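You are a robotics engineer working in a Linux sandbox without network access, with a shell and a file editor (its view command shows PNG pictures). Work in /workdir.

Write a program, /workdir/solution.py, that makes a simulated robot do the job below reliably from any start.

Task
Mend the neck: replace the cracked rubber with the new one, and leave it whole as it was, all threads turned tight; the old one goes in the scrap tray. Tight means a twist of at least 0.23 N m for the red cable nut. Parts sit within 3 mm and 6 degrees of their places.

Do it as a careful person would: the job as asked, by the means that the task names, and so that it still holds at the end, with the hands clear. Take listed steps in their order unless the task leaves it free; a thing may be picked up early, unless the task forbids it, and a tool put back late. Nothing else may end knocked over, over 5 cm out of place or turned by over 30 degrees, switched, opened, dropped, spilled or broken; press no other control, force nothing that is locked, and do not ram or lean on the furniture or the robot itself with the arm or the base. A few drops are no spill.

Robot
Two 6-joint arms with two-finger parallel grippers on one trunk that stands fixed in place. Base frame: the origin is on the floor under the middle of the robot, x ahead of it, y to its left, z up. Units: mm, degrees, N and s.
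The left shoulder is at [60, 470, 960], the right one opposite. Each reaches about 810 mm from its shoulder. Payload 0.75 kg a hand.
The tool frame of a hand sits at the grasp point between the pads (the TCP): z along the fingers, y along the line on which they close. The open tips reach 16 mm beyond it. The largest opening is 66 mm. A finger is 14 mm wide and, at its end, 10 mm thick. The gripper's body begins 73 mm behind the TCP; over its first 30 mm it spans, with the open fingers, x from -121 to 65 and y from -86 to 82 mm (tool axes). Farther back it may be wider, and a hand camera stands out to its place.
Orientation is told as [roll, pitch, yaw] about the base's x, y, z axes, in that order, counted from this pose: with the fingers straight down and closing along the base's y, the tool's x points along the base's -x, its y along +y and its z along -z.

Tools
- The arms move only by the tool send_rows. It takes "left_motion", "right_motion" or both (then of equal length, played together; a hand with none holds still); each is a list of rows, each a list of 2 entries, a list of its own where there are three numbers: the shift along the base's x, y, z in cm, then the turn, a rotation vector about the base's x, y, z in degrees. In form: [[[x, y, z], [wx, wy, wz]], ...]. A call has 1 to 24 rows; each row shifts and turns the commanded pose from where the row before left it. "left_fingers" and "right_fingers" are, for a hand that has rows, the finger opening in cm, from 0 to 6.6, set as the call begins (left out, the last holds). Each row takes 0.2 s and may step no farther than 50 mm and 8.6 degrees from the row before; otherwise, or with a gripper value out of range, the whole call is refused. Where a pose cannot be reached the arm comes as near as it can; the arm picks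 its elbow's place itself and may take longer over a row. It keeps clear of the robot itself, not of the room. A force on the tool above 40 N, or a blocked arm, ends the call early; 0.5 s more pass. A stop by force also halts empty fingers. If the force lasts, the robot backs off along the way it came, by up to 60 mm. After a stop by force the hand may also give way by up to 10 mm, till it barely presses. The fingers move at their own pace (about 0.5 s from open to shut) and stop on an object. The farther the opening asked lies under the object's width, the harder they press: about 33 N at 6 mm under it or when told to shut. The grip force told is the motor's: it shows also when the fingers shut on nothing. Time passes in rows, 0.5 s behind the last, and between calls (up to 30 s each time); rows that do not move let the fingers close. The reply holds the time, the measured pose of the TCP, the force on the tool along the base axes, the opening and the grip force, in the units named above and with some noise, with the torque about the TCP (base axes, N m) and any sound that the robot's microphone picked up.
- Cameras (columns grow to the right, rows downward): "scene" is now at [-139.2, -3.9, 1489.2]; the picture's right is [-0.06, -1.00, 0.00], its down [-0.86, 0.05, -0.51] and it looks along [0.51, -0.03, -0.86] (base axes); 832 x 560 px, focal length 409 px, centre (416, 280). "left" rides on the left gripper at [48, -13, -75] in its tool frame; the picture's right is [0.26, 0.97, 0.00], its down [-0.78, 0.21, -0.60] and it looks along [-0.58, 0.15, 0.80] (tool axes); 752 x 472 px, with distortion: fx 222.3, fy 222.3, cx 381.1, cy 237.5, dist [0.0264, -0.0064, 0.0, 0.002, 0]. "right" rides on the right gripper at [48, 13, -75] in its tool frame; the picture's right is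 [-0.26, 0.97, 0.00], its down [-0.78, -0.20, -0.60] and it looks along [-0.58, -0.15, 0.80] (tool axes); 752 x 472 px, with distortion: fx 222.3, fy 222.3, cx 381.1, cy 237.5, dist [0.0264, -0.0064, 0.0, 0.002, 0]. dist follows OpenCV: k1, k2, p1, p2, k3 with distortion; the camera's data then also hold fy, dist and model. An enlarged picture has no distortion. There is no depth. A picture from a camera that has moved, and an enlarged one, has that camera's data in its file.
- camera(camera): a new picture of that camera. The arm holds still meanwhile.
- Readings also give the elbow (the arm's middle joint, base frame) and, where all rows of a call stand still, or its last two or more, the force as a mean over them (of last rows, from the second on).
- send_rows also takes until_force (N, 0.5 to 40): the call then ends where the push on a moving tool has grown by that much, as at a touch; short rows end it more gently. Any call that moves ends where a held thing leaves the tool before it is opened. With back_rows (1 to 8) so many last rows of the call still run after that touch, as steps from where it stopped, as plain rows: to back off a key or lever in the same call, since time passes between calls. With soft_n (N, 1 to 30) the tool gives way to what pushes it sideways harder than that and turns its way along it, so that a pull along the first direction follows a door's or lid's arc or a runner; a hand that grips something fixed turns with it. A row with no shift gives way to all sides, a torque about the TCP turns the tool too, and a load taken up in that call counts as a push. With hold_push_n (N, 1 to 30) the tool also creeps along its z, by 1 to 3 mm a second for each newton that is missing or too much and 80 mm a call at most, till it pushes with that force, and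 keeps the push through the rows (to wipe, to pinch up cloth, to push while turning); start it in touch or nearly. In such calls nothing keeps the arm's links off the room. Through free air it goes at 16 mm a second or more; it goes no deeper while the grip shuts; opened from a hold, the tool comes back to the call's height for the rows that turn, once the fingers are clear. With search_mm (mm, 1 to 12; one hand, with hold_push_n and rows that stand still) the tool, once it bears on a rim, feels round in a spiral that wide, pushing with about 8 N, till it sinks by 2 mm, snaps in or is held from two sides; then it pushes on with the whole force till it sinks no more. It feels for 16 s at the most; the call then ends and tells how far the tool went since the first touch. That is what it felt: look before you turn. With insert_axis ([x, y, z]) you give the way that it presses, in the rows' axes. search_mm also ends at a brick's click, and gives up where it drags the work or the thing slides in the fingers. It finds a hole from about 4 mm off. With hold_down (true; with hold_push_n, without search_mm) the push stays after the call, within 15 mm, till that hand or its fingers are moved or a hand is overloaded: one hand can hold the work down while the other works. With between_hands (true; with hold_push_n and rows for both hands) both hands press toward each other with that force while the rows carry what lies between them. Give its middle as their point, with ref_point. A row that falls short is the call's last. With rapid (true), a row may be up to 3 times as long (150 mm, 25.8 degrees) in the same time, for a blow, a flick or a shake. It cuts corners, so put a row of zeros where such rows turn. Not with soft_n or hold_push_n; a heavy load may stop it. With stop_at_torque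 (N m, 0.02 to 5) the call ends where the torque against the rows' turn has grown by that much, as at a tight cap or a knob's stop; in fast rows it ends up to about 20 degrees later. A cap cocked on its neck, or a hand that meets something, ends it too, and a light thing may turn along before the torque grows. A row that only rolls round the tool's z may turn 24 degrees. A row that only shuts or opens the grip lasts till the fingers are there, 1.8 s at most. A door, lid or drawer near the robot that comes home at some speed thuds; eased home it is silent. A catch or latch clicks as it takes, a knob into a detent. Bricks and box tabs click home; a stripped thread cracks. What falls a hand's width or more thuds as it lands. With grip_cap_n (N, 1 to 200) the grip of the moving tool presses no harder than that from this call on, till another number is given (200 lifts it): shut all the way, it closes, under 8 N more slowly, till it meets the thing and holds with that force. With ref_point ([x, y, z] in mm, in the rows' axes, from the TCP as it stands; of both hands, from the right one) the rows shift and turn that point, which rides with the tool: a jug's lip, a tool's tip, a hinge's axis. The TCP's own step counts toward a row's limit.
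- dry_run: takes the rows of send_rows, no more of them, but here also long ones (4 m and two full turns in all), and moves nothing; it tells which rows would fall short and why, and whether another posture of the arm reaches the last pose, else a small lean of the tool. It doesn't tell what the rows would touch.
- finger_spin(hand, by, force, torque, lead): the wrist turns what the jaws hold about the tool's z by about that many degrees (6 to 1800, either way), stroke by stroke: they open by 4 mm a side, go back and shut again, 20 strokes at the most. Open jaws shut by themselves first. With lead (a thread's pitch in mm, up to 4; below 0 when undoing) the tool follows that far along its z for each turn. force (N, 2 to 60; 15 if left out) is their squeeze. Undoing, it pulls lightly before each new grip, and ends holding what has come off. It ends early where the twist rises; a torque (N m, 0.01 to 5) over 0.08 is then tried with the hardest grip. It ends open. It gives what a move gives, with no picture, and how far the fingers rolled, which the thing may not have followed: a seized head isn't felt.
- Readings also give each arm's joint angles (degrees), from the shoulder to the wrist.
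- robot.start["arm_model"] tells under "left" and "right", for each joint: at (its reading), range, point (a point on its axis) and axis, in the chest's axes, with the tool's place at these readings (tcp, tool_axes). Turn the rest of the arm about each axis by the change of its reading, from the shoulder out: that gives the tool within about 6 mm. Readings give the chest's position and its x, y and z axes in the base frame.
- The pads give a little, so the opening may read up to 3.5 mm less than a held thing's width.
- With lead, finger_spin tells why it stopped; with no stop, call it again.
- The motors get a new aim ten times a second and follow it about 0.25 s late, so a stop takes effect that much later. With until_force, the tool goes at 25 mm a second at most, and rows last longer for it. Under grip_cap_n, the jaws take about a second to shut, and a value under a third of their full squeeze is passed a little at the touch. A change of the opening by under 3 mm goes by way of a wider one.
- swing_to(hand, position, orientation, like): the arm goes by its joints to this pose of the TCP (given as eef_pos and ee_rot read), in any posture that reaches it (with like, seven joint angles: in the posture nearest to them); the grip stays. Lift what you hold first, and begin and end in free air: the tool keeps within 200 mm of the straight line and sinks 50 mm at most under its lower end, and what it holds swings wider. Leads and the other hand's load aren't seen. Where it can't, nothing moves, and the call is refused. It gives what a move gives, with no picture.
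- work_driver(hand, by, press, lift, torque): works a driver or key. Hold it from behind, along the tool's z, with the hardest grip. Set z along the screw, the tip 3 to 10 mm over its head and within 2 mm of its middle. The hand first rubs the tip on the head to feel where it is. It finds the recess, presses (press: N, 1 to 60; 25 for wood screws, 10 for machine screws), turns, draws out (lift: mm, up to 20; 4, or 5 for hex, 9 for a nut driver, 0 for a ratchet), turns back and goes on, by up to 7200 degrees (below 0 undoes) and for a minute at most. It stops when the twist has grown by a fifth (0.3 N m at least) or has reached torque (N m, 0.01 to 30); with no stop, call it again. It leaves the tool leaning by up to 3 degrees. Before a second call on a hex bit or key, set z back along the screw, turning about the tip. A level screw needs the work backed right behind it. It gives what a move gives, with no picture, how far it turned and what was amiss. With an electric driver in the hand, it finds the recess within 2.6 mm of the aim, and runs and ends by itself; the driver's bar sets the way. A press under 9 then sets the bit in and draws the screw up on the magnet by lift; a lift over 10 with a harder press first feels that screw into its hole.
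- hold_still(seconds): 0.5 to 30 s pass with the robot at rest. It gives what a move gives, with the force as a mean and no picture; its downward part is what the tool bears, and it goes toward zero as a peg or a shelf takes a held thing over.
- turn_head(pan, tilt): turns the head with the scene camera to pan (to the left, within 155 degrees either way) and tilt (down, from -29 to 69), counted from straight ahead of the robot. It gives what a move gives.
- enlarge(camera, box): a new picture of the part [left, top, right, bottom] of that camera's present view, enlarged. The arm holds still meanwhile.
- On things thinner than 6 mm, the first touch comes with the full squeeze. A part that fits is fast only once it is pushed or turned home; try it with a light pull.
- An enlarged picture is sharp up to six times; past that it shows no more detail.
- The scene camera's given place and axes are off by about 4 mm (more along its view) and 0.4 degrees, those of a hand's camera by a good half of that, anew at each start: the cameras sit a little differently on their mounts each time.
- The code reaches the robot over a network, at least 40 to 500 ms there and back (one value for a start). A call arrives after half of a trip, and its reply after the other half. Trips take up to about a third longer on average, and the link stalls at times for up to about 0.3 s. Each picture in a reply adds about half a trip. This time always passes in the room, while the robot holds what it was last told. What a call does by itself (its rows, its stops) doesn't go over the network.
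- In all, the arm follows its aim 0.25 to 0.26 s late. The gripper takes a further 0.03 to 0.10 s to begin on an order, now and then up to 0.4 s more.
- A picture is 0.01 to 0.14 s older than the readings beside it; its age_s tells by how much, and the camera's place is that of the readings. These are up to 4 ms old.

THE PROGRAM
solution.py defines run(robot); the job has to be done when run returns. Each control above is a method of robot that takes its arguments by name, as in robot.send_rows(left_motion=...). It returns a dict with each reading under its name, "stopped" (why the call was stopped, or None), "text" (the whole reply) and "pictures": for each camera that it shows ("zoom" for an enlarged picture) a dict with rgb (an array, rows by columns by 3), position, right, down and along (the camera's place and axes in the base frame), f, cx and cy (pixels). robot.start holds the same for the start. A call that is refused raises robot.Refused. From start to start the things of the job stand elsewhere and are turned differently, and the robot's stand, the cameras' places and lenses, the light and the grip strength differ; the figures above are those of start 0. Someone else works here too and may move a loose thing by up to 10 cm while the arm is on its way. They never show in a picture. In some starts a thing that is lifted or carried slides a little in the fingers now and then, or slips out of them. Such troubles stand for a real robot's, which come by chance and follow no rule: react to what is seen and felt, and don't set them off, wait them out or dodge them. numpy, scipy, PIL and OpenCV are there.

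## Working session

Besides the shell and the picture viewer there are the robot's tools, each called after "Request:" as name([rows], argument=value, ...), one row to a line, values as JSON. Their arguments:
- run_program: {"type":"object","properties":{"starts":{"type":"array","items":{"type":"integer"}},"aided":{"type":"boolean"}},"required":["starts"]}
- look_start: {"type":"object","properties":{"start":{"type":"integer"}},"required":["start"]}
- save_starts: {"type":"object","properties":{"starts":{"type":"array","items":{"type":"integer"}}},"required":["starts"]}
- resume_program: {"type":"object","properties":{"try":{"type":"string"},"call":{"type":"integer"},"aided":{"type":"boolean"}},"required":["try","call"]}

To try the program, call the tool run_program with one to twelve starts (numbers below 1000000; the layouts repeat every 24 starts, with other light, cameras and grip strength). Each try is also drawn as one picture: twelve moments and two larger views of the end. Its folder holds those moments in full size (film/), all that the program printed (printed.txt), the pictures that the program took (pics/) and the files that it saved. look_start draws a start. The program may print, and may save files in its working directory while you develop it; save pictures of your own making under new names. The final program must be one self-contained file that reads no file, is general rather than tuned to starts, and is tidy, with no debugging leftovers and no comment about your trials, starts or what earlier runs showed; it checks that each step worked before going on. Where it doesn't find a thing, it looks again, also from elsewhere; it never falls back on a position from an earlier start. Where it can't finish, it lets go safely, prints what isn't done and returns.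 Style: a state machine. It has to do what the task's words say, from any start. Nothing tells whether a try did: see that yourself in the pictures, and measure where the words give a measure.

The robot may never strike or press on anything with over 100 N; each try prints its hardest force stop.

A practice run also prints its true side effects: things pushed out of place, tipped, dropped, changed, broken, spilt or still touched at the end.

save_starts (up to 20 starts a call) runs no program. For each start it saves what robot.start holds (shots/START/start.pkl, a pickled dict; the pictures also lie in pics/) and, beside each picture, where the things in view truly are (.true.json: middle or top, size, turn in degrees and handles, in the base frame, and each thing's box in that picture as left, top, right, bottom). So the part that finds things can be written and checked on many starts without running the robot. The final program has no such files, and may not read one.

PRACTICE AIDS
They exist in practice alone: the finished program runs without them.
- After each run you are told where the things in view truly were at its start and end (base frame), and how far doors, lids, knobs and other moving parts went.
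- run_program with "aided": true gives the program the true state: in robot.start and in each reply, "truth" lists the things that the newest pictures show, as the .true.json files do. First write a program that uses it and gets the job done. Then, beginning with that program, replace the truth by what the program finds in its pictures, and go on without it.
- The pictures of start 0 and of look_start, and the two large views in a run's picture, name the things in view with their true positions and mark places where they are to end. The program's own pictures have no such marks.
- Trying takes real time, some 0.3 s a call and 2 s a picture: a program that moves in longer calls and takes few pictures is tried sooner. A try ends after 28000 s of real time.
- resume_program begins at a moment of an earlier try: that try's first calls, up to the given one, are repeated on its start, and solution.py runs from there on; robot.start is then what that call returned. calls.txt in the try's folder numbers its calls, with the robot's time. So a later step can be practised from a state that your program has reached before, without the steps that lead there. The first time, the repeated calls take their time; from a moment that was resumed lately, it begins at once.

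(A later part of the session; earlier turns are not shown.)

```bash
cd /workdir && sed -n 330,640p src/p5.py
```

```text
            if arm in self.calibrated:
                continue
            away = (self.fixture.origin - arm.chain.shoulder) * [1, 1, 0]
            back = max(np.linalg.norm(away) - 580, 0) + 15 * (self.setbacks.total() % 3)
            point = self.fixture.at(980) - back * unit(away)
            arm.fingers(FULL_OPENING)
            self.travel(arm, Pose(point, arm.facing(point, 12)))
            if not arm.calibrate():
                raise Setback('the fingers cannot be made out')
            self.spot_new(self.sight_neck(arm, first=True))
            self.calibrated.append(arm)
        self.nut_lean = self.least_nut_lean()
        note('nut lean', self.nut_lean)
        return self.plan

    def due(self, item):
        """Whether it is this item's turn to go to where it belongs."""
        return item is self.bench.scrap or (self.scrapped and item.level == len(self.fixture.parts))

    def plan(self):
        bench, on_rod = self.bench, self.fixture.parts
        if not bench.tray_in_sight and not self.scrapped:
            return self.search_tray
        for item in bench.items + [bench.scrap]:
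            if item.astray:
                self.item = item
                return self.fetch
        if CRACKED in on_rod:
            self.item = bench.scrap if on_rod[-1] is CRACKED else bench.items[len(on_rod) - 1]
            return self.undo_nut if on_rod[-1] is NUT else self.take_off
        if not self.scrapped or len(on_rod) < len(WHOLE_NECK):
            self.item = bench.items[len(on_rod)] if self.scrapped else bench.scrap
            return self.fetch
        return self.check if self.tight else self.tighten

    def undo_nut(self):
        """Turn the nut up stroke by stroke till it comes off; where it sticks, ease it back a little first."""
        self.reach_for_nut()
        for _ in range(20):
            self.regrip_nut(-STROKE / 2)
            if self.turn_nut(STROKE):
                self.regrip_nut(0)
                self.turn_nut(-STROKE / 4)
            elif self.nut_slack > NUT_TRAVEL - 0.3 and self.nut_comes_off():
                return self.carry
        raise Setback('the nut does not come off')

    def take_off(self):
        item, part = self.item, self.item.part
        grip = self.bench.grip_on_rod(item, self.arm)
        if grip is None:
            raise Setback(f'there is no free place for the {part.name}')
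        offset = self.top_part_offset(self.hover(grip.arm, opening_for(part), grip.lean))
        if offset is None:
            raise Setback(f'the {part.name} is not on top of the neck')
        self.pick(grip, self.fixture.place(item.level) + offset * [1, 1, 0], UP)
        self.fixture.parts.pop()
        self.lift()
        return self.carry

    def carry(self):
        """Choose where the held item goes next."""
        if not self.due(self.item) or not self.bench.delivers(self.item, self.arm, self.held_lean()):
            return self.lay_down
        return self.drop_in_tray if self.item is self.bench.scrap else self.put_on

    def lay_down(self):
        """Put the held item on a free place of the mat, as upright as the hand can turn it."""
        arm, item, part, lean = self.arm, self.item, self.item.part, self.held_lean()
        leans = np.clip(lean, 0, MOST_LEAN), np.clip(lean, LEANS[1], LEANS[-2])
        spot, pose = next(filter(None, (self.bench.free_spot(item, arm, slant) for slant in leans)), (None, None))
        if spot is None:
            raise Setback('there is no free place on the mat')
        self.travel(arm, pose)
        view = arm.look()
        seen = 0 < lean + 5 < LEANS[-1] and self.sight_held(view)
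        floor = spot + ring(np.linspace(8, part.radius + 8, 3), -middle_height(part), 16)
        view = view.without_solids(self.held_solids(), 8)
        note('lay', part.name, spot, arm.side, lean, arm.yaw(pose), view.share(floor, 'mat'), view.in_sight(floor))
        if view.share(floor, 'mat') < 0.9 and view.in_sight(floor) > 0.5:
            self.bench.spoiled.append(spot)
            raise Setback('something lies in that place')
        pose = self.resting_at(spot, TABLE, pose.axes)
        arm.move(raised(pose, 12), 110)
        if self.lower(pose) > 7:
            self.bench.spoiled.append(spot)
            raise Setback(f'the {part.name} met something')
        held = self.held_pose()
        item.middle, item.axis = np.r_[held.point[:2], spot[2]], UP
        item.astray = not seen or held.axes[2, 2] < 0.95
        self.release()
        self.rise(arm)
        return self.plan

    def drop_in_tray(self):
        arm, bench = self.arm, self.bench
        for _ in range(3):
            grip, was = bench.scrap_grip(arm), bench.scrap_place()
            if grip is None:
                return self.lay_down
            self.travel(arm, grip_pose(grip, CRACKED, was))
            view = arm.look(WIDE).without_solids(self.held_solids() + self.fixture.solids(), 8)
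            if not bench.look_for_tray(view, was, 200):
                return self.lay_down
            if flat_distance(bench.scrap_place(), was) < 15:
                break
        place = bench.scrap_place()
        pose = self.resting_at(place, TRAY_FLOOR, grip_pose(grip, CRACKED, place).axes)
        arm.settle(raised(pose, 32), 3, 110)
        if self.lower(raised(pose, 2)) > 9:
            raise Setback('the cracked rubber met the rim of the tray')
        self.release(8)
        bench.scrap.middle, self.scrapped = place, True
        self.rise(arm)
        return self.plan

    def fetch(self):
        """Look at a loose item till the hand stands over it as it is to grip it, and pick it up."""
        item, grip, was = self.item, None, None
        if item.middle is None:
            return self.search
        for _ in range(6):
            costs = self.bench.grips(item, self.arm)
            if not costs:
                item.mistaken.append(item.middle)
                item.lose()
                raise Setback(f'the {item.part.name} is out of reach')
            best = min(costs, key=costs.get)
            if grip in costs and costs[grip] < costs[best] + 15 and flat_distance(item.middle, was) < 20:
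                self.pick(grip, item.middle, item.axis)
                self.lift()
                item.middle, item.axis, item.astray, item.mistaken = None, UP, False, []
                return self.carry
            grip, was = best, item.middle
            note('fetch', item.part.name, was, item.axis * 57, grip.arm.side, grip[1:], costs[grip])
            self.look_closely(grip)
            if not item.astray and not self.due(item):
                return self.plan
        raise Setback(f'the {item.part.name} does not lie still')

    def search(self):
        item, bench = self.item, self.bench
        seen = best_of(sighting for camera, view in self.views_all_round()
                       for sighting in self.sightings(camera, view, self.fixture.origin, 700))
        if seen.rating < LIKELY_RATING:
            item.mistaken.clear()
            raise Setback(f'the {item.part.name} is nowhere to be seen')
        item.middle, item.axis = seen.middle, seen.axis if seen.rating > FAIR_RATING else UP
        if item is bench.scrap and bench.inside_tray(item.middle) > 15:
            item.astray, self.scrapped = False, True
        return self.plan

    def search_tray(self):
        if not any(self.bench.look_for_tray(view, self.fixture.origin, 400) for _, view in self.views_all_round()):
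            raise Setback('the scrap tray is nowhere to be seen')
        return self.plan

    def put_on(self):
        """Thread the held item onto the rod, set it down and see that it sits there."""
        arm, part, rod = self.arm, self.item.part, self.fixture
        place = rod.place(self.item.level)
        if part is NUT:
            self.nut_slack, self.threaded = NUT_TRAVEL, False
            place = self.nut_place()
        lean = self.held_lean()
        axes, over_tip = arm.facing(rod.origin, lean), resting_on(part, rod.at(ROD_TIP + 3))
        self.travel(arm, Pose(rod.origin, arm.facing(rod.origin, max(lean, LEANS[0]))))
        seen = self.sight_held(self.sight_neck(arm))
        above = self.carrying_to(over_tip, axes)
        slid = np.linalg.norm(above.point - grip_pose(Grip(arm, lean, 0), part, over_tip).point)
        tipped, leaning = (np.degrees(np.arccos(min((a @ self.hold.axes)[2], 1))) for a in (axes, above.axes))
        if not seen or slid > 7 or tipped > 12 or leaning > 3:
            note('bad hold', seen, slid, tipped, leaning)
            return self.lay_down
        # An arm that presses down yields away from its shoulder, so it first aims a little short of the rod.
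        short = 1.2 * unit((arm.chain.shoulder - rod.origin) * [1, 1, 0])
        arm.settle(Pose(above.point + short, above.axes), 1.5, 60)
        entered = rod.at(max(over_tip[2] - 16, place[2] - 4))
        for aim in (entered + short, entered - 3 * UP):
            arm.wriggle(self.carrying_to(aim, axes), 1.2)
            depth = ROD_TIP - self.held_pose().point[2] + middle_height(part)
            note('wriggle', part.name, depth, self.held_pose().point - aim)
            if depth > (3.5 if part is NUT else 6):
                break
        else:
            raise Setback(f'the {part.name} missed the rod')
        if part is not NUT and self.lower(self.carrying_to(place, axes), 50) > 15:
            raise Setback(f'the {part.name} stuck on the rod')
        self.release()
        rod.parts.append(part)
        offset = self.top_part_offset(self.hover(arm, opening_for(part), max(lean, LEANS[0])))
        if offset is None or abs(offset[2]) > 3:
            raise Setback(f'the {part.name} does not sit in its place')
        return self.plan

    def tighten(self):
        """Turn the nut down till a quick stroke and then a slow one are both stopped by the twist."""
        self.reach_for_nut()
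        twist = TWISTS[min(self.setbacks['tighten', self.item], len(TWISTS) - 1)]
        stalled = False
        for stroke in range(int(self.nut_slack / PITCH * 360 / STROKE) + 8):
            self.regrip_nut(STROKE / 2)
            if stalled and self.turn_nut(-60, 3, twist):
                self.tight = True
                self.release()
                self.rise(self.arm)
                return self.plan
            if not self.threaded:
                self.arm.move(raised(self.arm.pose, -3), 30, free=False)
            stalled = self.turn_nut(-STROKE / 2 - self.nut_roll(), twist=twist)
            if not self.threaded and stroke == 2:
                if self.nut_comes_off():
                    raise Setback('the thread has not taken')
                self.threaded = True
        raise Setback('the nut does not get tight')

    def check(self):
        self.nut_slack = 0.0
        offset = self.top_part_offset(self.hover(self.main, opening_for(NUT)))
        if offset is None or abs(offset[2]) > 2.5:
            self.tight = False
            raise Setback('the nut does not sit in its place')
        view = self.new_overview()
        places = grid(self.bench.tray.point, 35, 3) + TRAY_FLOOR * UP
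        score = view.share(places + top_face(CRACKED), 'brown').max()
        note('scrap', score)
        if score < 0.5:
            self.scrapped = False
            self.bench.scrap.lose()
            raise Setback('the cracked rubber is not in the tray')
        print('The neck is mended and the cracked rubber lies in the scrap tray.')
        return None

    def recover(self):
        """Get the hand clear after a setback."""
        if self.fixture is None:
            return self.survey
        if len(self.calibrated) < len(self.arms):
            return self.calibrate
        if self.holding():
            self.lift()
            self.item.middle, self.item.axis, self.item.astray = None, UP, False
            return self.carry
        if self.hold:
            self.item.lose()
        self.release()
        self.rise(self.arm)
        return self.take_stock

    def take_stock(self):
        """Find out whether the item at hand is on the rod: a part that was lost may have fallen onto it."""
        item, fixture = self.item, self.fixture
        if item.middle is not None or len(fixture.parts) - item.level not in (0, 1):
            return self.plan
        below = fixture.parts[:item.level]
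        fixture.parts, item.astray = below + [item.part], False
        with contextlib.suppress(Setback):
            view = self.hover(self.main, FULL_OPENING, yaw=(0, 25, -25)[self.setbacks.total() % 3])
            if self.top_part_offset(view) is not None:
                return self.plan
        fixture.parts = below
        item.lose()
        return self.plan

    def give_up(self):
        """Let go safely and tell what is not done."""
        with contextlib.suppress(Setback, self.robot.Refused):
            if self.holding():
                self.lay_down()
        with contextlib.suppress(Setback, self.robot.Refused):
            if self.holding():
                self.arm.move(at_height(self.arm.pose, TABLE + TIP), 25, free=False, until_force=12)
        for arm in sorted(self.arms, key=lambda arm: arm is not self.arm):
            with contextlib.suppress(Setback, self.robot.Refused):
                arm.fingers(FULL_OPENING)
                self.park(arm)
        parts = self.fixture.parts if self.fixture else [CRACKED]
        undone = [text for text, done in (('the cracked rubber is not in the scrap tray', self.scrapped),
                                          ('the neck is not whole with the new rubber', parts == WHOLE_NECK),
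                                          ('the nut is not tight', self.tight)) if not done]
        print('Not done:', '; '.join(undone) or 'the result could not be checked')
        return None

    def after_setback(self, state, trouble):
        print(f'Setback in {state.__name__}: {trouble}')
        step = state.__name__, self.item
        self.setbacks[step] += 1
        hopeless = self.setbacks[step] >= MOST_OF_A_KIND or self.setbacks.total() >= MOST_SETBACKS
        return self.give_up if hopeless else self.recover


def note(*words):
    print(*[round(float(w), 2) if isinstance(w, float) else w for w in words])


def run(robot):
    job = Job(robot)
    state = job.survey
    for _ in range(MOST_STATES):
        note('==', state.__name__)
        try:
            state = state()
        except (Setback, robot.Refused) as trouble:
            state = job.after_setback(state, trouble)
        if state is None:
            return
    job.give_up()
```

```bash
cd /workdir && cat dev/lg.sh; dev/lg.sh 026_start49 | awk '$1>=175 && $1<=240' | cut -c1-220 | head -90
```

```text
#!/bin/bash
# dev/lg.sh run [from to]
awk -v a=${2:-0} -v b=${3:-99999} '$1>=a && $1<=b' /workdir/runs/$1/log.txt | grep -vE " (==|neck [0-9]|shift|turn|pull|tray|top|survey|nut lean) ?" | sed 's/  */ /g; s/\[ /[/g; s/; the commanded.*//; s/ t[0-9]* / /' | cut -c1-${W:-125}
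181 fetch neck disc [335.8 -37.5 744.5] [0. 0. 57.] left (12, 0) 0.0
186 fit [334.3 -39.5 742.5] 0.88
189 pick neck disc [3. 0. 13.4] 11.84 55.5
191 Setback in put_on: stopped in row 10 (left hand): the held thing left the tool
198 spot neck disc [803.2 -120.6 740. ] 0.43
199 fit [803.9 -116.8 744.1] 0.22
199 loose [784.4 -135.2 771.8] [-9.4 -56.2 0.8] [2.74]
199 spot neck disc [669.6 496.7 740. ] 0.41
200 fit [672.4 497.7 745.3] 0.23
200 loose [671.1 472.5 770.5] [20.2 -52.1 -11.4] [2.75]
200 spot neck disc [676. 287. 740.] 0.39
201 fit [675.5 288.2 744.5] 0.08
201 loose [679.9 299.2 769.2] [-10.4 55.1 10.2] [2.87]
201 fetch neck disc [679.9 299.2 769.2] [-10.4 55.1 10.2] left (-28, 135) 119.14
207 fit [682.6 298.7 769.5] 0.07
207 loose [694.7 299.9 766.6] [7.7 56.5 -1.1] [2.54]
208 spot neck disc [684.9 287.2 740. ] 0.41
209 fit [686.8 285.9 745.4] 0.08
209 loose [695.9 300. 769.2] [7.6 56.5 -1.5] [2.47]
209 spot neck disc [658.4 207.7 740. ] 0.28
210 fit [661. 208.5 744.3] 0.05
210 loose [657.8 211.3 767.8] [-56. 7.3 8. ] [2.07]
210 spot neck disc [715.9 335.2 740. ] 0.23
211 fit [714. 336.8 744.6] 0.11
211 loose [694.5 335.3 767.9] [0.9 -56.3 -8.6] [1.92]
211 Setback in fetch: the neck disc is out of reach
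223 spot neck disc [803.2 -120.6 740. ] 0.43
224 fit [804.2 -117.1 744.5] 0.21
224 loose [784.4 -135.2 771.8] [-9.4 -56.2 0.8] [2.74]
224 spot neck disc [677.9 492.8 740. ] 0.41
225 fit [679.4 494.5 745.1] 0.17
225 loose [672.7 466.9 770.2] [20.5 -52.2 -10.3] [2.68]
225 spot neck disc [673. 288. 740.] 0.39
226 fit [672.2 288.2 744.3] 0.06
226 loose [679.6 298.9 769.4] [-10.4 55.1 10.2] [2.93]
226 fetch neck disc [679.6 298.9 769.4] [-10.4 55.1 10.2] left (-28, 135) 119.07
232 fit [680.9 299.7 769.4] 0.07
232 loose [695.7 300.8 768.2] [7.3 56.5 -1.7] [2.45]
233 spot neck disc [682.6 280.9 740. ] 0.42
234 fit [682.7 280.8 744.8] 0.12
234 loose [695.1 301.1 767.7] [7.4 56.5 -1.5] [2.42]
234 spot neck disc [658.3 207.6 740. ] 0.27
235 fit [659.1 208.4 745.5] 0.05
235 loose [658.8 212.1 768.2] [-55.9 7.6 8.3] [2.06]
235 spot neck disc [729. 295.7 740. ] 0.22
236 fit [726.8 294.8 744.5] 0.03
236 loose [739.7 295.2 767.1] [7.8 56.5 -1.3] [2.24]
236 Setback in fetch: the neck disc is out of reach
```

```bash
cd /workdir && cat dev/tt.py; python3 dev/tt.py 026_start49 184 212 disc | cut -c1-260
```

```text
# truth of the part nearest to the hand along calls: dev/tt.py run a b name
import pickle,sys,numpy as np
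np.set_printoptions(precision=1,suppress=True)
d=f'/workdir/runs/{sys.argv[1]}'; L=pickle.load(open(d+'/log.pkl','rb')); txt=open(d+'/log.txt').read().splitlines()
rod=np.array([t for t in L[0]['truth'] if t['name']=='neck disc'][0]['centre'])*[1,1,0]
side='left'
for c in range(int(sys.argv[2]),int(sys.argv[3])+1):
    e=L[c]; name,kw=e['call']
    side='left' if 'left_motion' in kw or kw.get('hand')=='left' else 'right' if 'right_motion' in kw or kw.get('hand')=='right' else side
    if side+'_eef_pos' in e:
        p=np.array(e[side+'_eef_pos']); T=[t for t in e.get('truth',[]) if sys.argv[4] in t['name'] and 'centre' in t]
        t=min(T,key=lambda t:np.linalg.norm(t['centre']-p)) if T else None
        print(c,name[:5],len(kw.get(side+'_motion',[])),'hand',p-rod,'op',e[side+'_opening'],'F',np.array(e[side+'_wrist_force']).round(),t and (np.array(t['centre'])-rod),t and t['tilt'])
    for l in txt:
        if l.startswith(f'{c} ') and '==' not in l: print('      ',' '.join(l.split()[2:]).replace('[ ','[')[:120])
184 send_ 1 hand [ -96.2 -111.2  944.1] op 65.6 F [ 0.  0. -0.] [  0.   0. 817.] 0
185 send_ 10 hand [ -96.7 -111.1  806.4] op 65.6 F [-1.  1.  0.] [-101. -112.  744.] 0
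       fit [334.3 -39.5 742.5] 0.88
187 send_ 6 hand [ -98.3 -113.2  764.9] op 65.6 F [ 1. -1.  0.] [-101. -112.  744.] 0
188 send_ 5 hand [-101.3 -113.   753.3] op 65.6 F [-1.  2. -0.] [-101. -112.  744.] 0
189 send_ 1 hand [-101.2 -112.8  753.5] op 55.5 F [-1.  4.  1.] [-104. -113.  745.] 0
       pick neck disc [3. 0. 13.4] 11.84 55.5
190 send_ 21 hand [-100.5 -111.2  938.6] op 55.5 F [ 1. -2. -0.] [-105. -112.  930.] 0
191 send_ 10 hand [  0.7  -0.2 941.4] op 0.0 F [ 0.  1. -1.] [  0.   0. 817.] 0
       Setback in put_on: stopped in row 10 (left hand): the held thing left the tool; the commanded pose is now the measured o
192 send_ 1 hand [  0.7  -0.2 941.5] op 66.0 F [-1.  1.  0.] [  0.   0. 817.] 0
193 swing 0 hand [  0.4   0.2 941.4] op 66.0 F [-0.  1. -1.] [  0.   0. 817.] 0
194 send_ 9 hand [  1.4   1.6 943.5] op 66.0 F [-3.  3. -2.] [  0.   0. 817.] 0
195 send_ 1 hand [  1.5   1.5 943.7] op 66.0 F [-3.  4. -2.] [  0.   0. 817.] 0
       neck 0.73
       shift [-2.3 6.7 1. ] change [-0.2 0. 0.1] offsets [-0.9 -0.1 -0. 3.8 -1.9 -0.1]
       top neck disc [1.1 -0.3 -2. ] 0.12 0.11
197 send_ 17 hand [-187.5  332.5 1082. ] op 66.0 F [-2.  1. -1.] [  0.   0. 817.] 0
       tray [476.5 -76. 0. ] 90 1.0
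       spot neck disc [803.2 -120.6 740. ] 0.43
       fit [803.9 -116.8 744.1] 0.22
       loose [784.4 -135.2 771.8] [-9.4 -56.2 0.8] [2.74]
       spot neck disc [669.6 496.7 740. ] 0.41
       fit [672.4 497.7 745.3] 0.23
       loose [671.1 472.5 770.5] [20.2 -52.1 -11.4] [2.75]
       spot neck disc [676. 287. 740.] 0.39
       fit [675.5 288.2 744.5] 0.08
       loose [679.9 299.2 769.2] [-10.4 55.1 10.2] [2.87]
       fetch neck disc [679.9 299.2 769.2] [-10.4 55.1 10.2] left (-28, 135) 119.14
202 swing 0 hand [-187.5  332.8 1082.1] op 66.0 F [ 0.  1. -1.] [  0.   0. 817.] 0
203 send_ 24 hand [147.8 249.  958.4] op 66.0 F [-5.  0. -1.] [  0.   0. 817.] 0
204 send_ 13 hand [236.5 230.7 928.5] op 66.0 F [-7.  2. -2.] [  0.   0. 817.] 0
205 send_ 1 hand [236.5 230.7 928.6] op 66.0 F [-6.  1. -1.] [  0.   0. 817.] 0
206 send_ 9 hand [233.8 225.5 819.4] op 66.0 F [-10.   1.   0.] [  0.   0. 817.] 0
       fit [682.6 298.7 769.5] 0.07
       loose [694.7 299.9 766.6] [7.7 56.5 -1.1] [2.54]
       spot neck disc [684.9 287.2 740. ] 0.41
       fit [686.8 285.9 745.4] 0.08
       loose [695.9 300. 769.2] [7.6 56.5 -1.5] [2.47]
       spot neck disc [658.4 207.7 740. ] 0.28
       fit [661. 208.5 744.3] 0.05
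       loose [657.8 211.3 767.8] [-56. 7.3 8. ] [2.07]
       spot neck disc [715.9 335.2 740. ] 0.23
       fit [714. 336.8 744.6] 0.11
       loose [694.5 335.3 767.9] [0.9 -56.3 -8.6] [1.92]
       Setback in fetch: the neck disc is out of reach
212 send_ 1 hand [235.1 225.7 820. ] op 65.9 F [-5.  1.  1.] [  0.   0. 817.] 0
```

View /workdir/runs/026_start49/film.png

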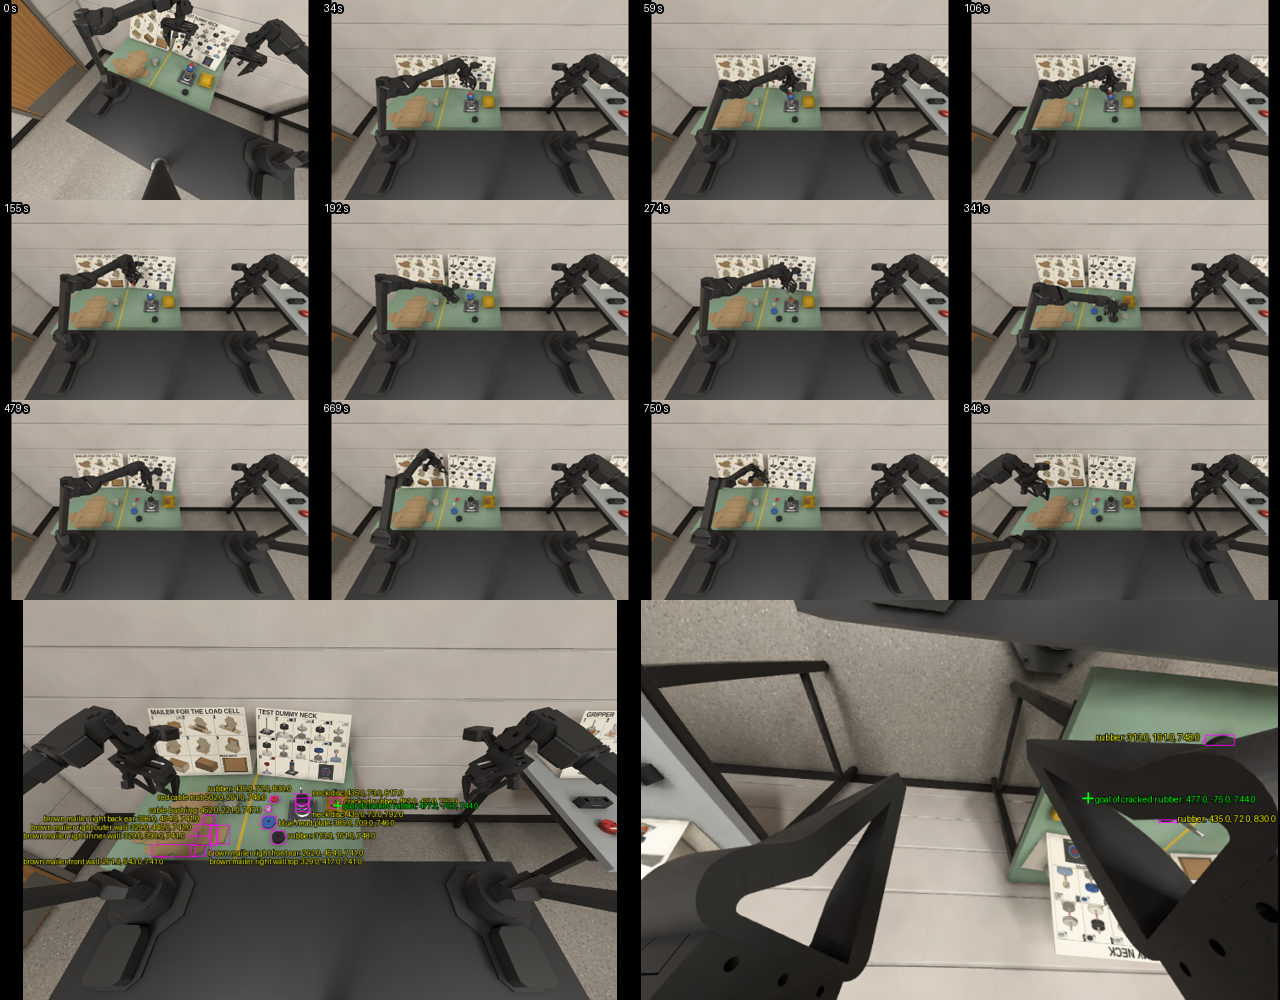

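```bash
cd /workdir && cat dev/summ.py; for r in 016 017 018 019 020 021 022 024 025 026; do for d in runs/${r}_start*; do [ -f $d/log.txt ] || continue; n=$(grep -c "left the tool\|slipped out" $d/log.txt); m=$(grep -c "is mended" $d/log.txt); nd=$(grep -c "Not done" $d/log.txt); echo -n "$(basename $d):s$n,m$m,n$nd "; done; echo; done
```

```text
import pickle,sys,glob,numpy as np
for d in sorted(glob.glob(f'/workdir/runs/{sys.argv[1]}_start*'),key=lambda d:int(d.split('start')[1])):
    L=pickle.load(open(d+'/log.pkl','rb')); txt=open(d+'/log.txt').read().splitlines()
    sv=[l for l in txt if 'survey [' in l][0]; o=np.array([float(x) for x in sv.split('[')[1].split(']')[0].split()])
    turns=[l for l in txt if ' turn ' in l][-2:]
    print(d.split('/')[-1],' | '.join('%s %s'%(l.split()[3],l.split(']')[1].strip()) for l in turns))
    for l in txt:
        if 'Setback' in l or 'bad hold' in l or 'CRASH' in l or 'Not done' in l:
            c=int(l.split()[0]); extra=''
            if 'left the tool' in l:
                e=L[c]; side='left' if 'left_motion' in e['call'][1] else 'right'; extra=np.round(np.array(e[side+'_eef_pos'])-o)
                extra=str(extra)+' '+[m for m in txt if ' pick ' in m and int(m.split()[0])<=c or '== undo' in m][-1].split('[')[0].split('pick')[-1]
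            print('    ',l.replace('; the commanded pose is now the measured one','')[:120],extra)
    last=None
    for i,e in enumerate(L):
        for t in e.get('truth') or []:
            if t['name']=='neck scrap':
                p=np.array(t['top'])
                if last is not None and np.linalg.norm(p-last)>1.9: print('     tray moved at',i,p-last)
                last=p
016_start1:s0,m1,n0 016_start11:s0,m0,n1 016_start16:s0,m1,n0 016_start20:s0,m0,n1 016_start3:s0,m1,n0 016_start5:s1,m1,n0 

018_start11:s4,m0,n1 018_start20:s1,m0,n1 018_start6:s5,m0,n0 018_start8:s5,m0,n0 
019_start1:s1,m0,n0 019_start11:s0,m0,n0 019_start16:s0,m0,n0 019_start3:s0,m0,n0 
020_start11:s1,m0,n1 020_start17:s1,m0,n1 020_start2:s5,m0,n0 020_start20:s1,m0,n1 020_start8:s1,m0,n1 020_start9:s5,m0,n0 
021_start26:s0,m1,n0 021_start28:s1,m1,n0 021_start30:s0,m1,n0 021_start31:s0,m1,n0 021_start33:s1,m1,n0 021_start35:s0,m1,n0 021_start37:s0,m1,n0 021_start38:s0,m1,n0 021_start41:s1,m1,n0 021_start42:s1,m1,n0 021_start44:s0,m1,n0 021_start46:s0,m1,n0 
022_start24:s0,m1,n0 022_start25:s0,m1,n0 022_start27:s1,m1,n0 022_start29:s0,m1,n0 022_start32:s0,m1,n0 022_start34:s0,m1,n0 022_start36:s0,m1,n0 022_start39:s0,m1,n0 022_start40:s0,m1,n0 022_start43:s0,m1,n0 022_start45:s1,m1,n0 022_start47:s0,m1,n0 
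024_start25:s3,m0,n0 024_start27:s2,m0,n1 024_start34:s6,m0,n1 024_start43:s6,m0,n1 
025_start25:s3,m0,n0 025_start27:s2,m0,n0 025_start34:s2,m0,n0 025_start35:s6,m0,n0 
026_start49:s1,m0,n1 026_start51:s0,m1,n0 026_start53:s0,m1,n0 026_start55:s0,m1,n0 026_start58:s0,m1,n0 026_start61:s0,m1,n0 026_start65:s1,m1,n0 026_start68:s0,m1,n0 
```

```bash
cd /workdir && dev/lg.sh 026_start61 186 206 | cut -c1-200;  python3 dev/tt.py 026_start61 188 200 rubber | cut -c1-200
```

```text
189 pick rubber [4.9 -0. 11.7] 22.06 46.5
193 held rubber [0.9 -0.1 0. ] [-0.2 0.1 57. ] 2.59
195 wriggle rubber 6.37 [0.7 1.2 6.6]
196 Setback in put_on: stopped in row 8 (right hand): the force on the tool passed its limit at 48 N (the readings are from a
200 held rubber [-0.6 0. 0.5] [3.4 -0.1 56.9] 2.55
203 wriggle rubber 7.05 [1.3 0.7 6. ]
188 send_ 4 hand [142.5 -58.7 765.4] op 62.0 F [-6. -5.  2.] [146. -69. 748.] 0
189 send_ 1 hand [142.5 -58.3 765.7] op 46.5 F [-7. -5.  1.] [146. -68. 748.] 0
       pick rubber [4.9 -0. 11.7] 22.06 46.5
190 send_ 21 hand [143.2 -58.5 936.7] op 46.5 F [8. 8. 1.] [145. -69. 918.] 3
191 send_ 4 hand [143.  -58.9 937.4] op 46.5 F [-2. -3. -2.] [145. -69. 918.] 3
192 send_ 10 hand [ -6.9  11.5 937.4] op 46.5 F [ 4.  6. -1.] [ -1.   0. 920.] 1
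       neck 0.52
       shift [10.9 -3.9 1.2] change [-0.7 0.8 -0.1] offsets [-0.3 0. 0. 2.5 3.5 -3.5]
       held rubber [0.9 -0.1 0. ] [-0.2 0.1 57. ] 2.59
194 send_ 4 hand [ -7.5   9.8 930. ] op 46.5 F [ 1.  1. -1.] [ -2.  -2. 913.] 0
195 send_ 23 hand [ -6.5  11.5 920.7] op 46.5 F [-2. -2. -0.] [  0.   0. 903.] 1
       wriggle rubber 6.37 [0.7 1.2 6.6]
196 send_ 13 hand [ -6.4  11.2 895.7] op 46.5 F [ 1.  0. -3.] [  0.   0. 878.] 3
       Setback in put_on: stopped in row 8 (right hand): the force on the tool passed its limit at 48 N (the readings are from 
197 swing 0 hand [ -6.1  11.4 897.3] op 46.5 F [ 0.  1. -1.] [  0.   0. 880.] 3
198 send_ 8 hand [ -4.5  13.2 949.8] op 46.5 F [5. 7. 0.] [  1.   1. 932.] 3
199 send_ 4 hand [ -4.6  13.  957.9] op 46.5 F [1. 1. 0.] [  1.   1. 940.] 3
       neck 0.48
       neck 0.52
       shift [13.4 -3.5 1.1] change [1.6 0.3 -0.2] offsets [-0.2 0. 0. 2.7 3.7 -4.2]
       held rubber [-0.6 0. 0.5] [3.4 -0.1 56.9] 2.55
```

```bash
cd /workdir && cat > dev/shares.py <<'E'
import sys,glob,re,numpy as np
for r in sys.argv[1:]:
  for d in sorted(glob.glob(f'/workdir/runs/{r}_start*'),key=lambda d:int(d.split('start')[1])):
    txt=open(d+'/log.txt').read().splitlines()
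    neck=[float(l.split()[3]) for l in txt if len(l.split())==4 and l.split()[2]=='neck']
    top=[l.split(']')[1].split() for l in txt if ' top ' in l and l.split()[2]=='top']
    held=[float(l.split()[-1]) for l in txt if len(l.split())>2 and l.split()[2]=='held']
    fit=[float(l.split()[-1]) for l in txt if len(l.split())>2 and l.split()[2]=='fit']
    print(d.split('/')[-1],'neck',sorted(neck)[:4],'med',np.median(neck),'top',sorted(float(t[0]) for t in top)[:2],sorted(float(t[1]) for t in top)[:2],'held',sorted(held)[:2],'fit',sorted(fit)[:2], txt[-1].split()[1])
E
python3 dev/shares.py 021 022 026
```

```text
021_start26 neck [0.73, 0.75, 0.8, 0.86] med 0.93 top [0.82, 0.82] [0.92, 0.92] held [2.2, 2.24] fit [0.91, 0.93] t674
021_start28 neck [0.65, 0.73, 0.73, 0.88] med 0.92 top [0.0, 0.85] [0.0, 0.92] held [2.08, 2.15] fit [0.86, 0.9] t682
021_start30 neck [0.66, 0.73, 0.74, 0.85] med 0.92 top [0.03, 0.83] [0.0, 0.92] held [1.86, 1.93] fit [0.72, 0.88] t835
021_start31 neck [0.63, 0.63, 0.7, 0.76] med 0.82 top [0.8, 0.9] [0.72, 0.86] held [1.91, 2.1] fit [0.82, 0.9] t720
021_start33 neck [0.7, 0.73, 0.74, 0.79] med 0.91 top [0.07, 0.79] [0.0, 0.89] held [2.0, 2.04] fit [0.91, 0.91] t771
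021_start35 neck [0.61, 0.62, 0.76, 0.76] med 0.83 top [0.82, 0.89] [0.86, 0.89] held [1.96, 2.06] fit [0.87, 0.96] t739
021_start37 neck [0.63, 0.66, 0.71, 0.71] med 0.87 top [0.85, 0.95] [0.92, 0.92] held [1.9, 2.03] fit [0.87, 0.89] t749
021_start38 neck [0.63, 0.63, 0.68, 0.72] med 0.78 top [0.91, 0.93] [0.89, 0.89] held [1.88, 1.98] fit [0.87, 0.88] t706
021_start41 neck [0.6, 0.65, 0.66, 0.76] med 0.81 top [0.24, 0.9] [0.11, 0.92] held [1.92, 2.1] fit [0.0, 0.55] t832
021_start42 neck [0.6, 0.74, 0.75, 0.85] med 0.88 top [0.0, 0.91] [0.0, 0.89] held [2.25, 2.27] fit [0.86, 0.88] t715
021_start44 neck [0.66, 0.66, 0.8, 0.82] med 0.855 top [0.9, 0.94] [0.92, 0.92] held [2.09, 2.1] fit [0.95, 0.97] t778
021_start46 neck [0.66, 0.66, 0.73, 0.74] med 0.8 top [0.6, 0.79] [0.86, 0.92] held [1.98, 1.99] fit [0.64, 0.76] t739
022_start24 neck [0.67, 0.73, 0.73, 0.84] med 0.92 top [0.0, 0.92] [0.0, 0.92] held [1.97, 2.16] fit [0.86, 0.96] t822
022_start25 neck [0.74, 0.74, 0.81, 0.82] med 0.925 top [0.84, 0.87] [0.92, 0.92] held [1.8, 2.04] fit [0.86, 0.89] t751
022_start27 neck [0.66, 0.69, 0.7, 0.73] med 0.92 top [0.0, 0.87] [0.0, 0.92] held [2.23, 2.24] fit [0.9, 0.91] t808
022_start29 neck [0.7, 0.74, 0.74, 0.79] med 0.93 top [0.04, 0.92] [0.0, 0.89] held [2.19, 2.27] fit [0.0, 0.03] t756
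022_start32 neck [0.58, 0.59, 0.75, 0.75] med 0.805 top [0.77, 0.84] [0.92, 0.92] held [2.01, 2.1] fit [0.79, 0.91] t642
022_start34 neck [0.62, 0.65, 0.69, 0.74] med 0.9 top [0.95, 0.95] [0.89, 0.89] held [1.84, 2.23] fit [0.0, 0.71] t750
022_start36 neck [0.67, 0.68, 0.68, 0.69] med 0.83 top [0.88, 0.89] [0.92, 0.92] held [1.97, 2.09] fit [0.78, 0.91] t781
022_start39 neck [0.74, 0.74, 0.77, 0.83] med 0.92 top [0.93, 0.94] [0.89, 0.92] held [1.88, 1.94] fit [0.83, 0.96] t720
022_start40 neck [0.59, 0.6, 0.6, 0.63] med 0.715 top [0.85, 0.95] [0.86, 0.89] held [2.12, 2.13] fit [0.76, 0.88] t718
022_start43 neck [0.7, 0.72, 0.74, 0.84] med 0.91 top [0.91, 0.92] [0.92, 0.92] held [2.13, 2.16] fit [0.79, 0.88] t785
022_start45 neck [0.7, 0.7, 0.75, 0.87] med 0.92 top [0.91, 0.95] [0.92, 0.92] held [1.92, 1.99] fit [0.87, 0.94] t654
022_start47 neck [0.72, 0.73, 0.74, 0.76] med 0.92 top [0.05, 0.87] [0.17, 0.92] held [1.97, 2.17] fit [0.82, 0.85] t742
026_start49 neck [0.68, 0.68, 0.71, 0.72] med 0.875 top [0.08, 0.08] [0.08, 0.11] held [1.94, 2.16] fit [0.03, 0.03] t846
026_start51 neck [0.73, 0.73, 0.78, 0.79] med 0.92 top [0.91, 0.92] [0.92, 0.92] held [2.02, 2.14] fit [0.88, 0.94] t866
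026_start53 neck [0.68, 0.69, 0.78, 0.81] med 0.86 top [0.8, 0.92] [0.89, 0.89] held [2.31, 2.37] fit [0.85, 0.94] t750
026_start55 neck [0.68, 0.68, 0.74, 0.74] med 0.87 top [0.84, 0.95] [0.58, 0.78] held [1.85, 1.94] fit [0.83, 0.96] t868
026_start58 neck [0.69, 0.7, 0.71, 0.77] med 0.91 top [0.86, 0.86] [0.92, 0.92] held [1.93, 2.07] fit [0.82, 0.88] t847
026_start61 neck [0.48, 0.52, 0.52, 0.58] med 0.68 top [0.88, 0.94] [0.92, 0.92] held [2.05, 2.06] fit [0.88, 0.88] t911
026_start65 neck [0.56, 0.69, 0.69, 0.7] med 0.87 top [0.0, 0.87] [0.0, 0.89] held [1.94, 2.04] fit [0.85, 0.88] t890
026_start68 neck [0.6, 0.61, 0.63, 0.66] med 0.73 top [0.87, 0.93] [0.92, 0.92] held [2.11, 2.12] fit [0.86, 0.88] t817
```

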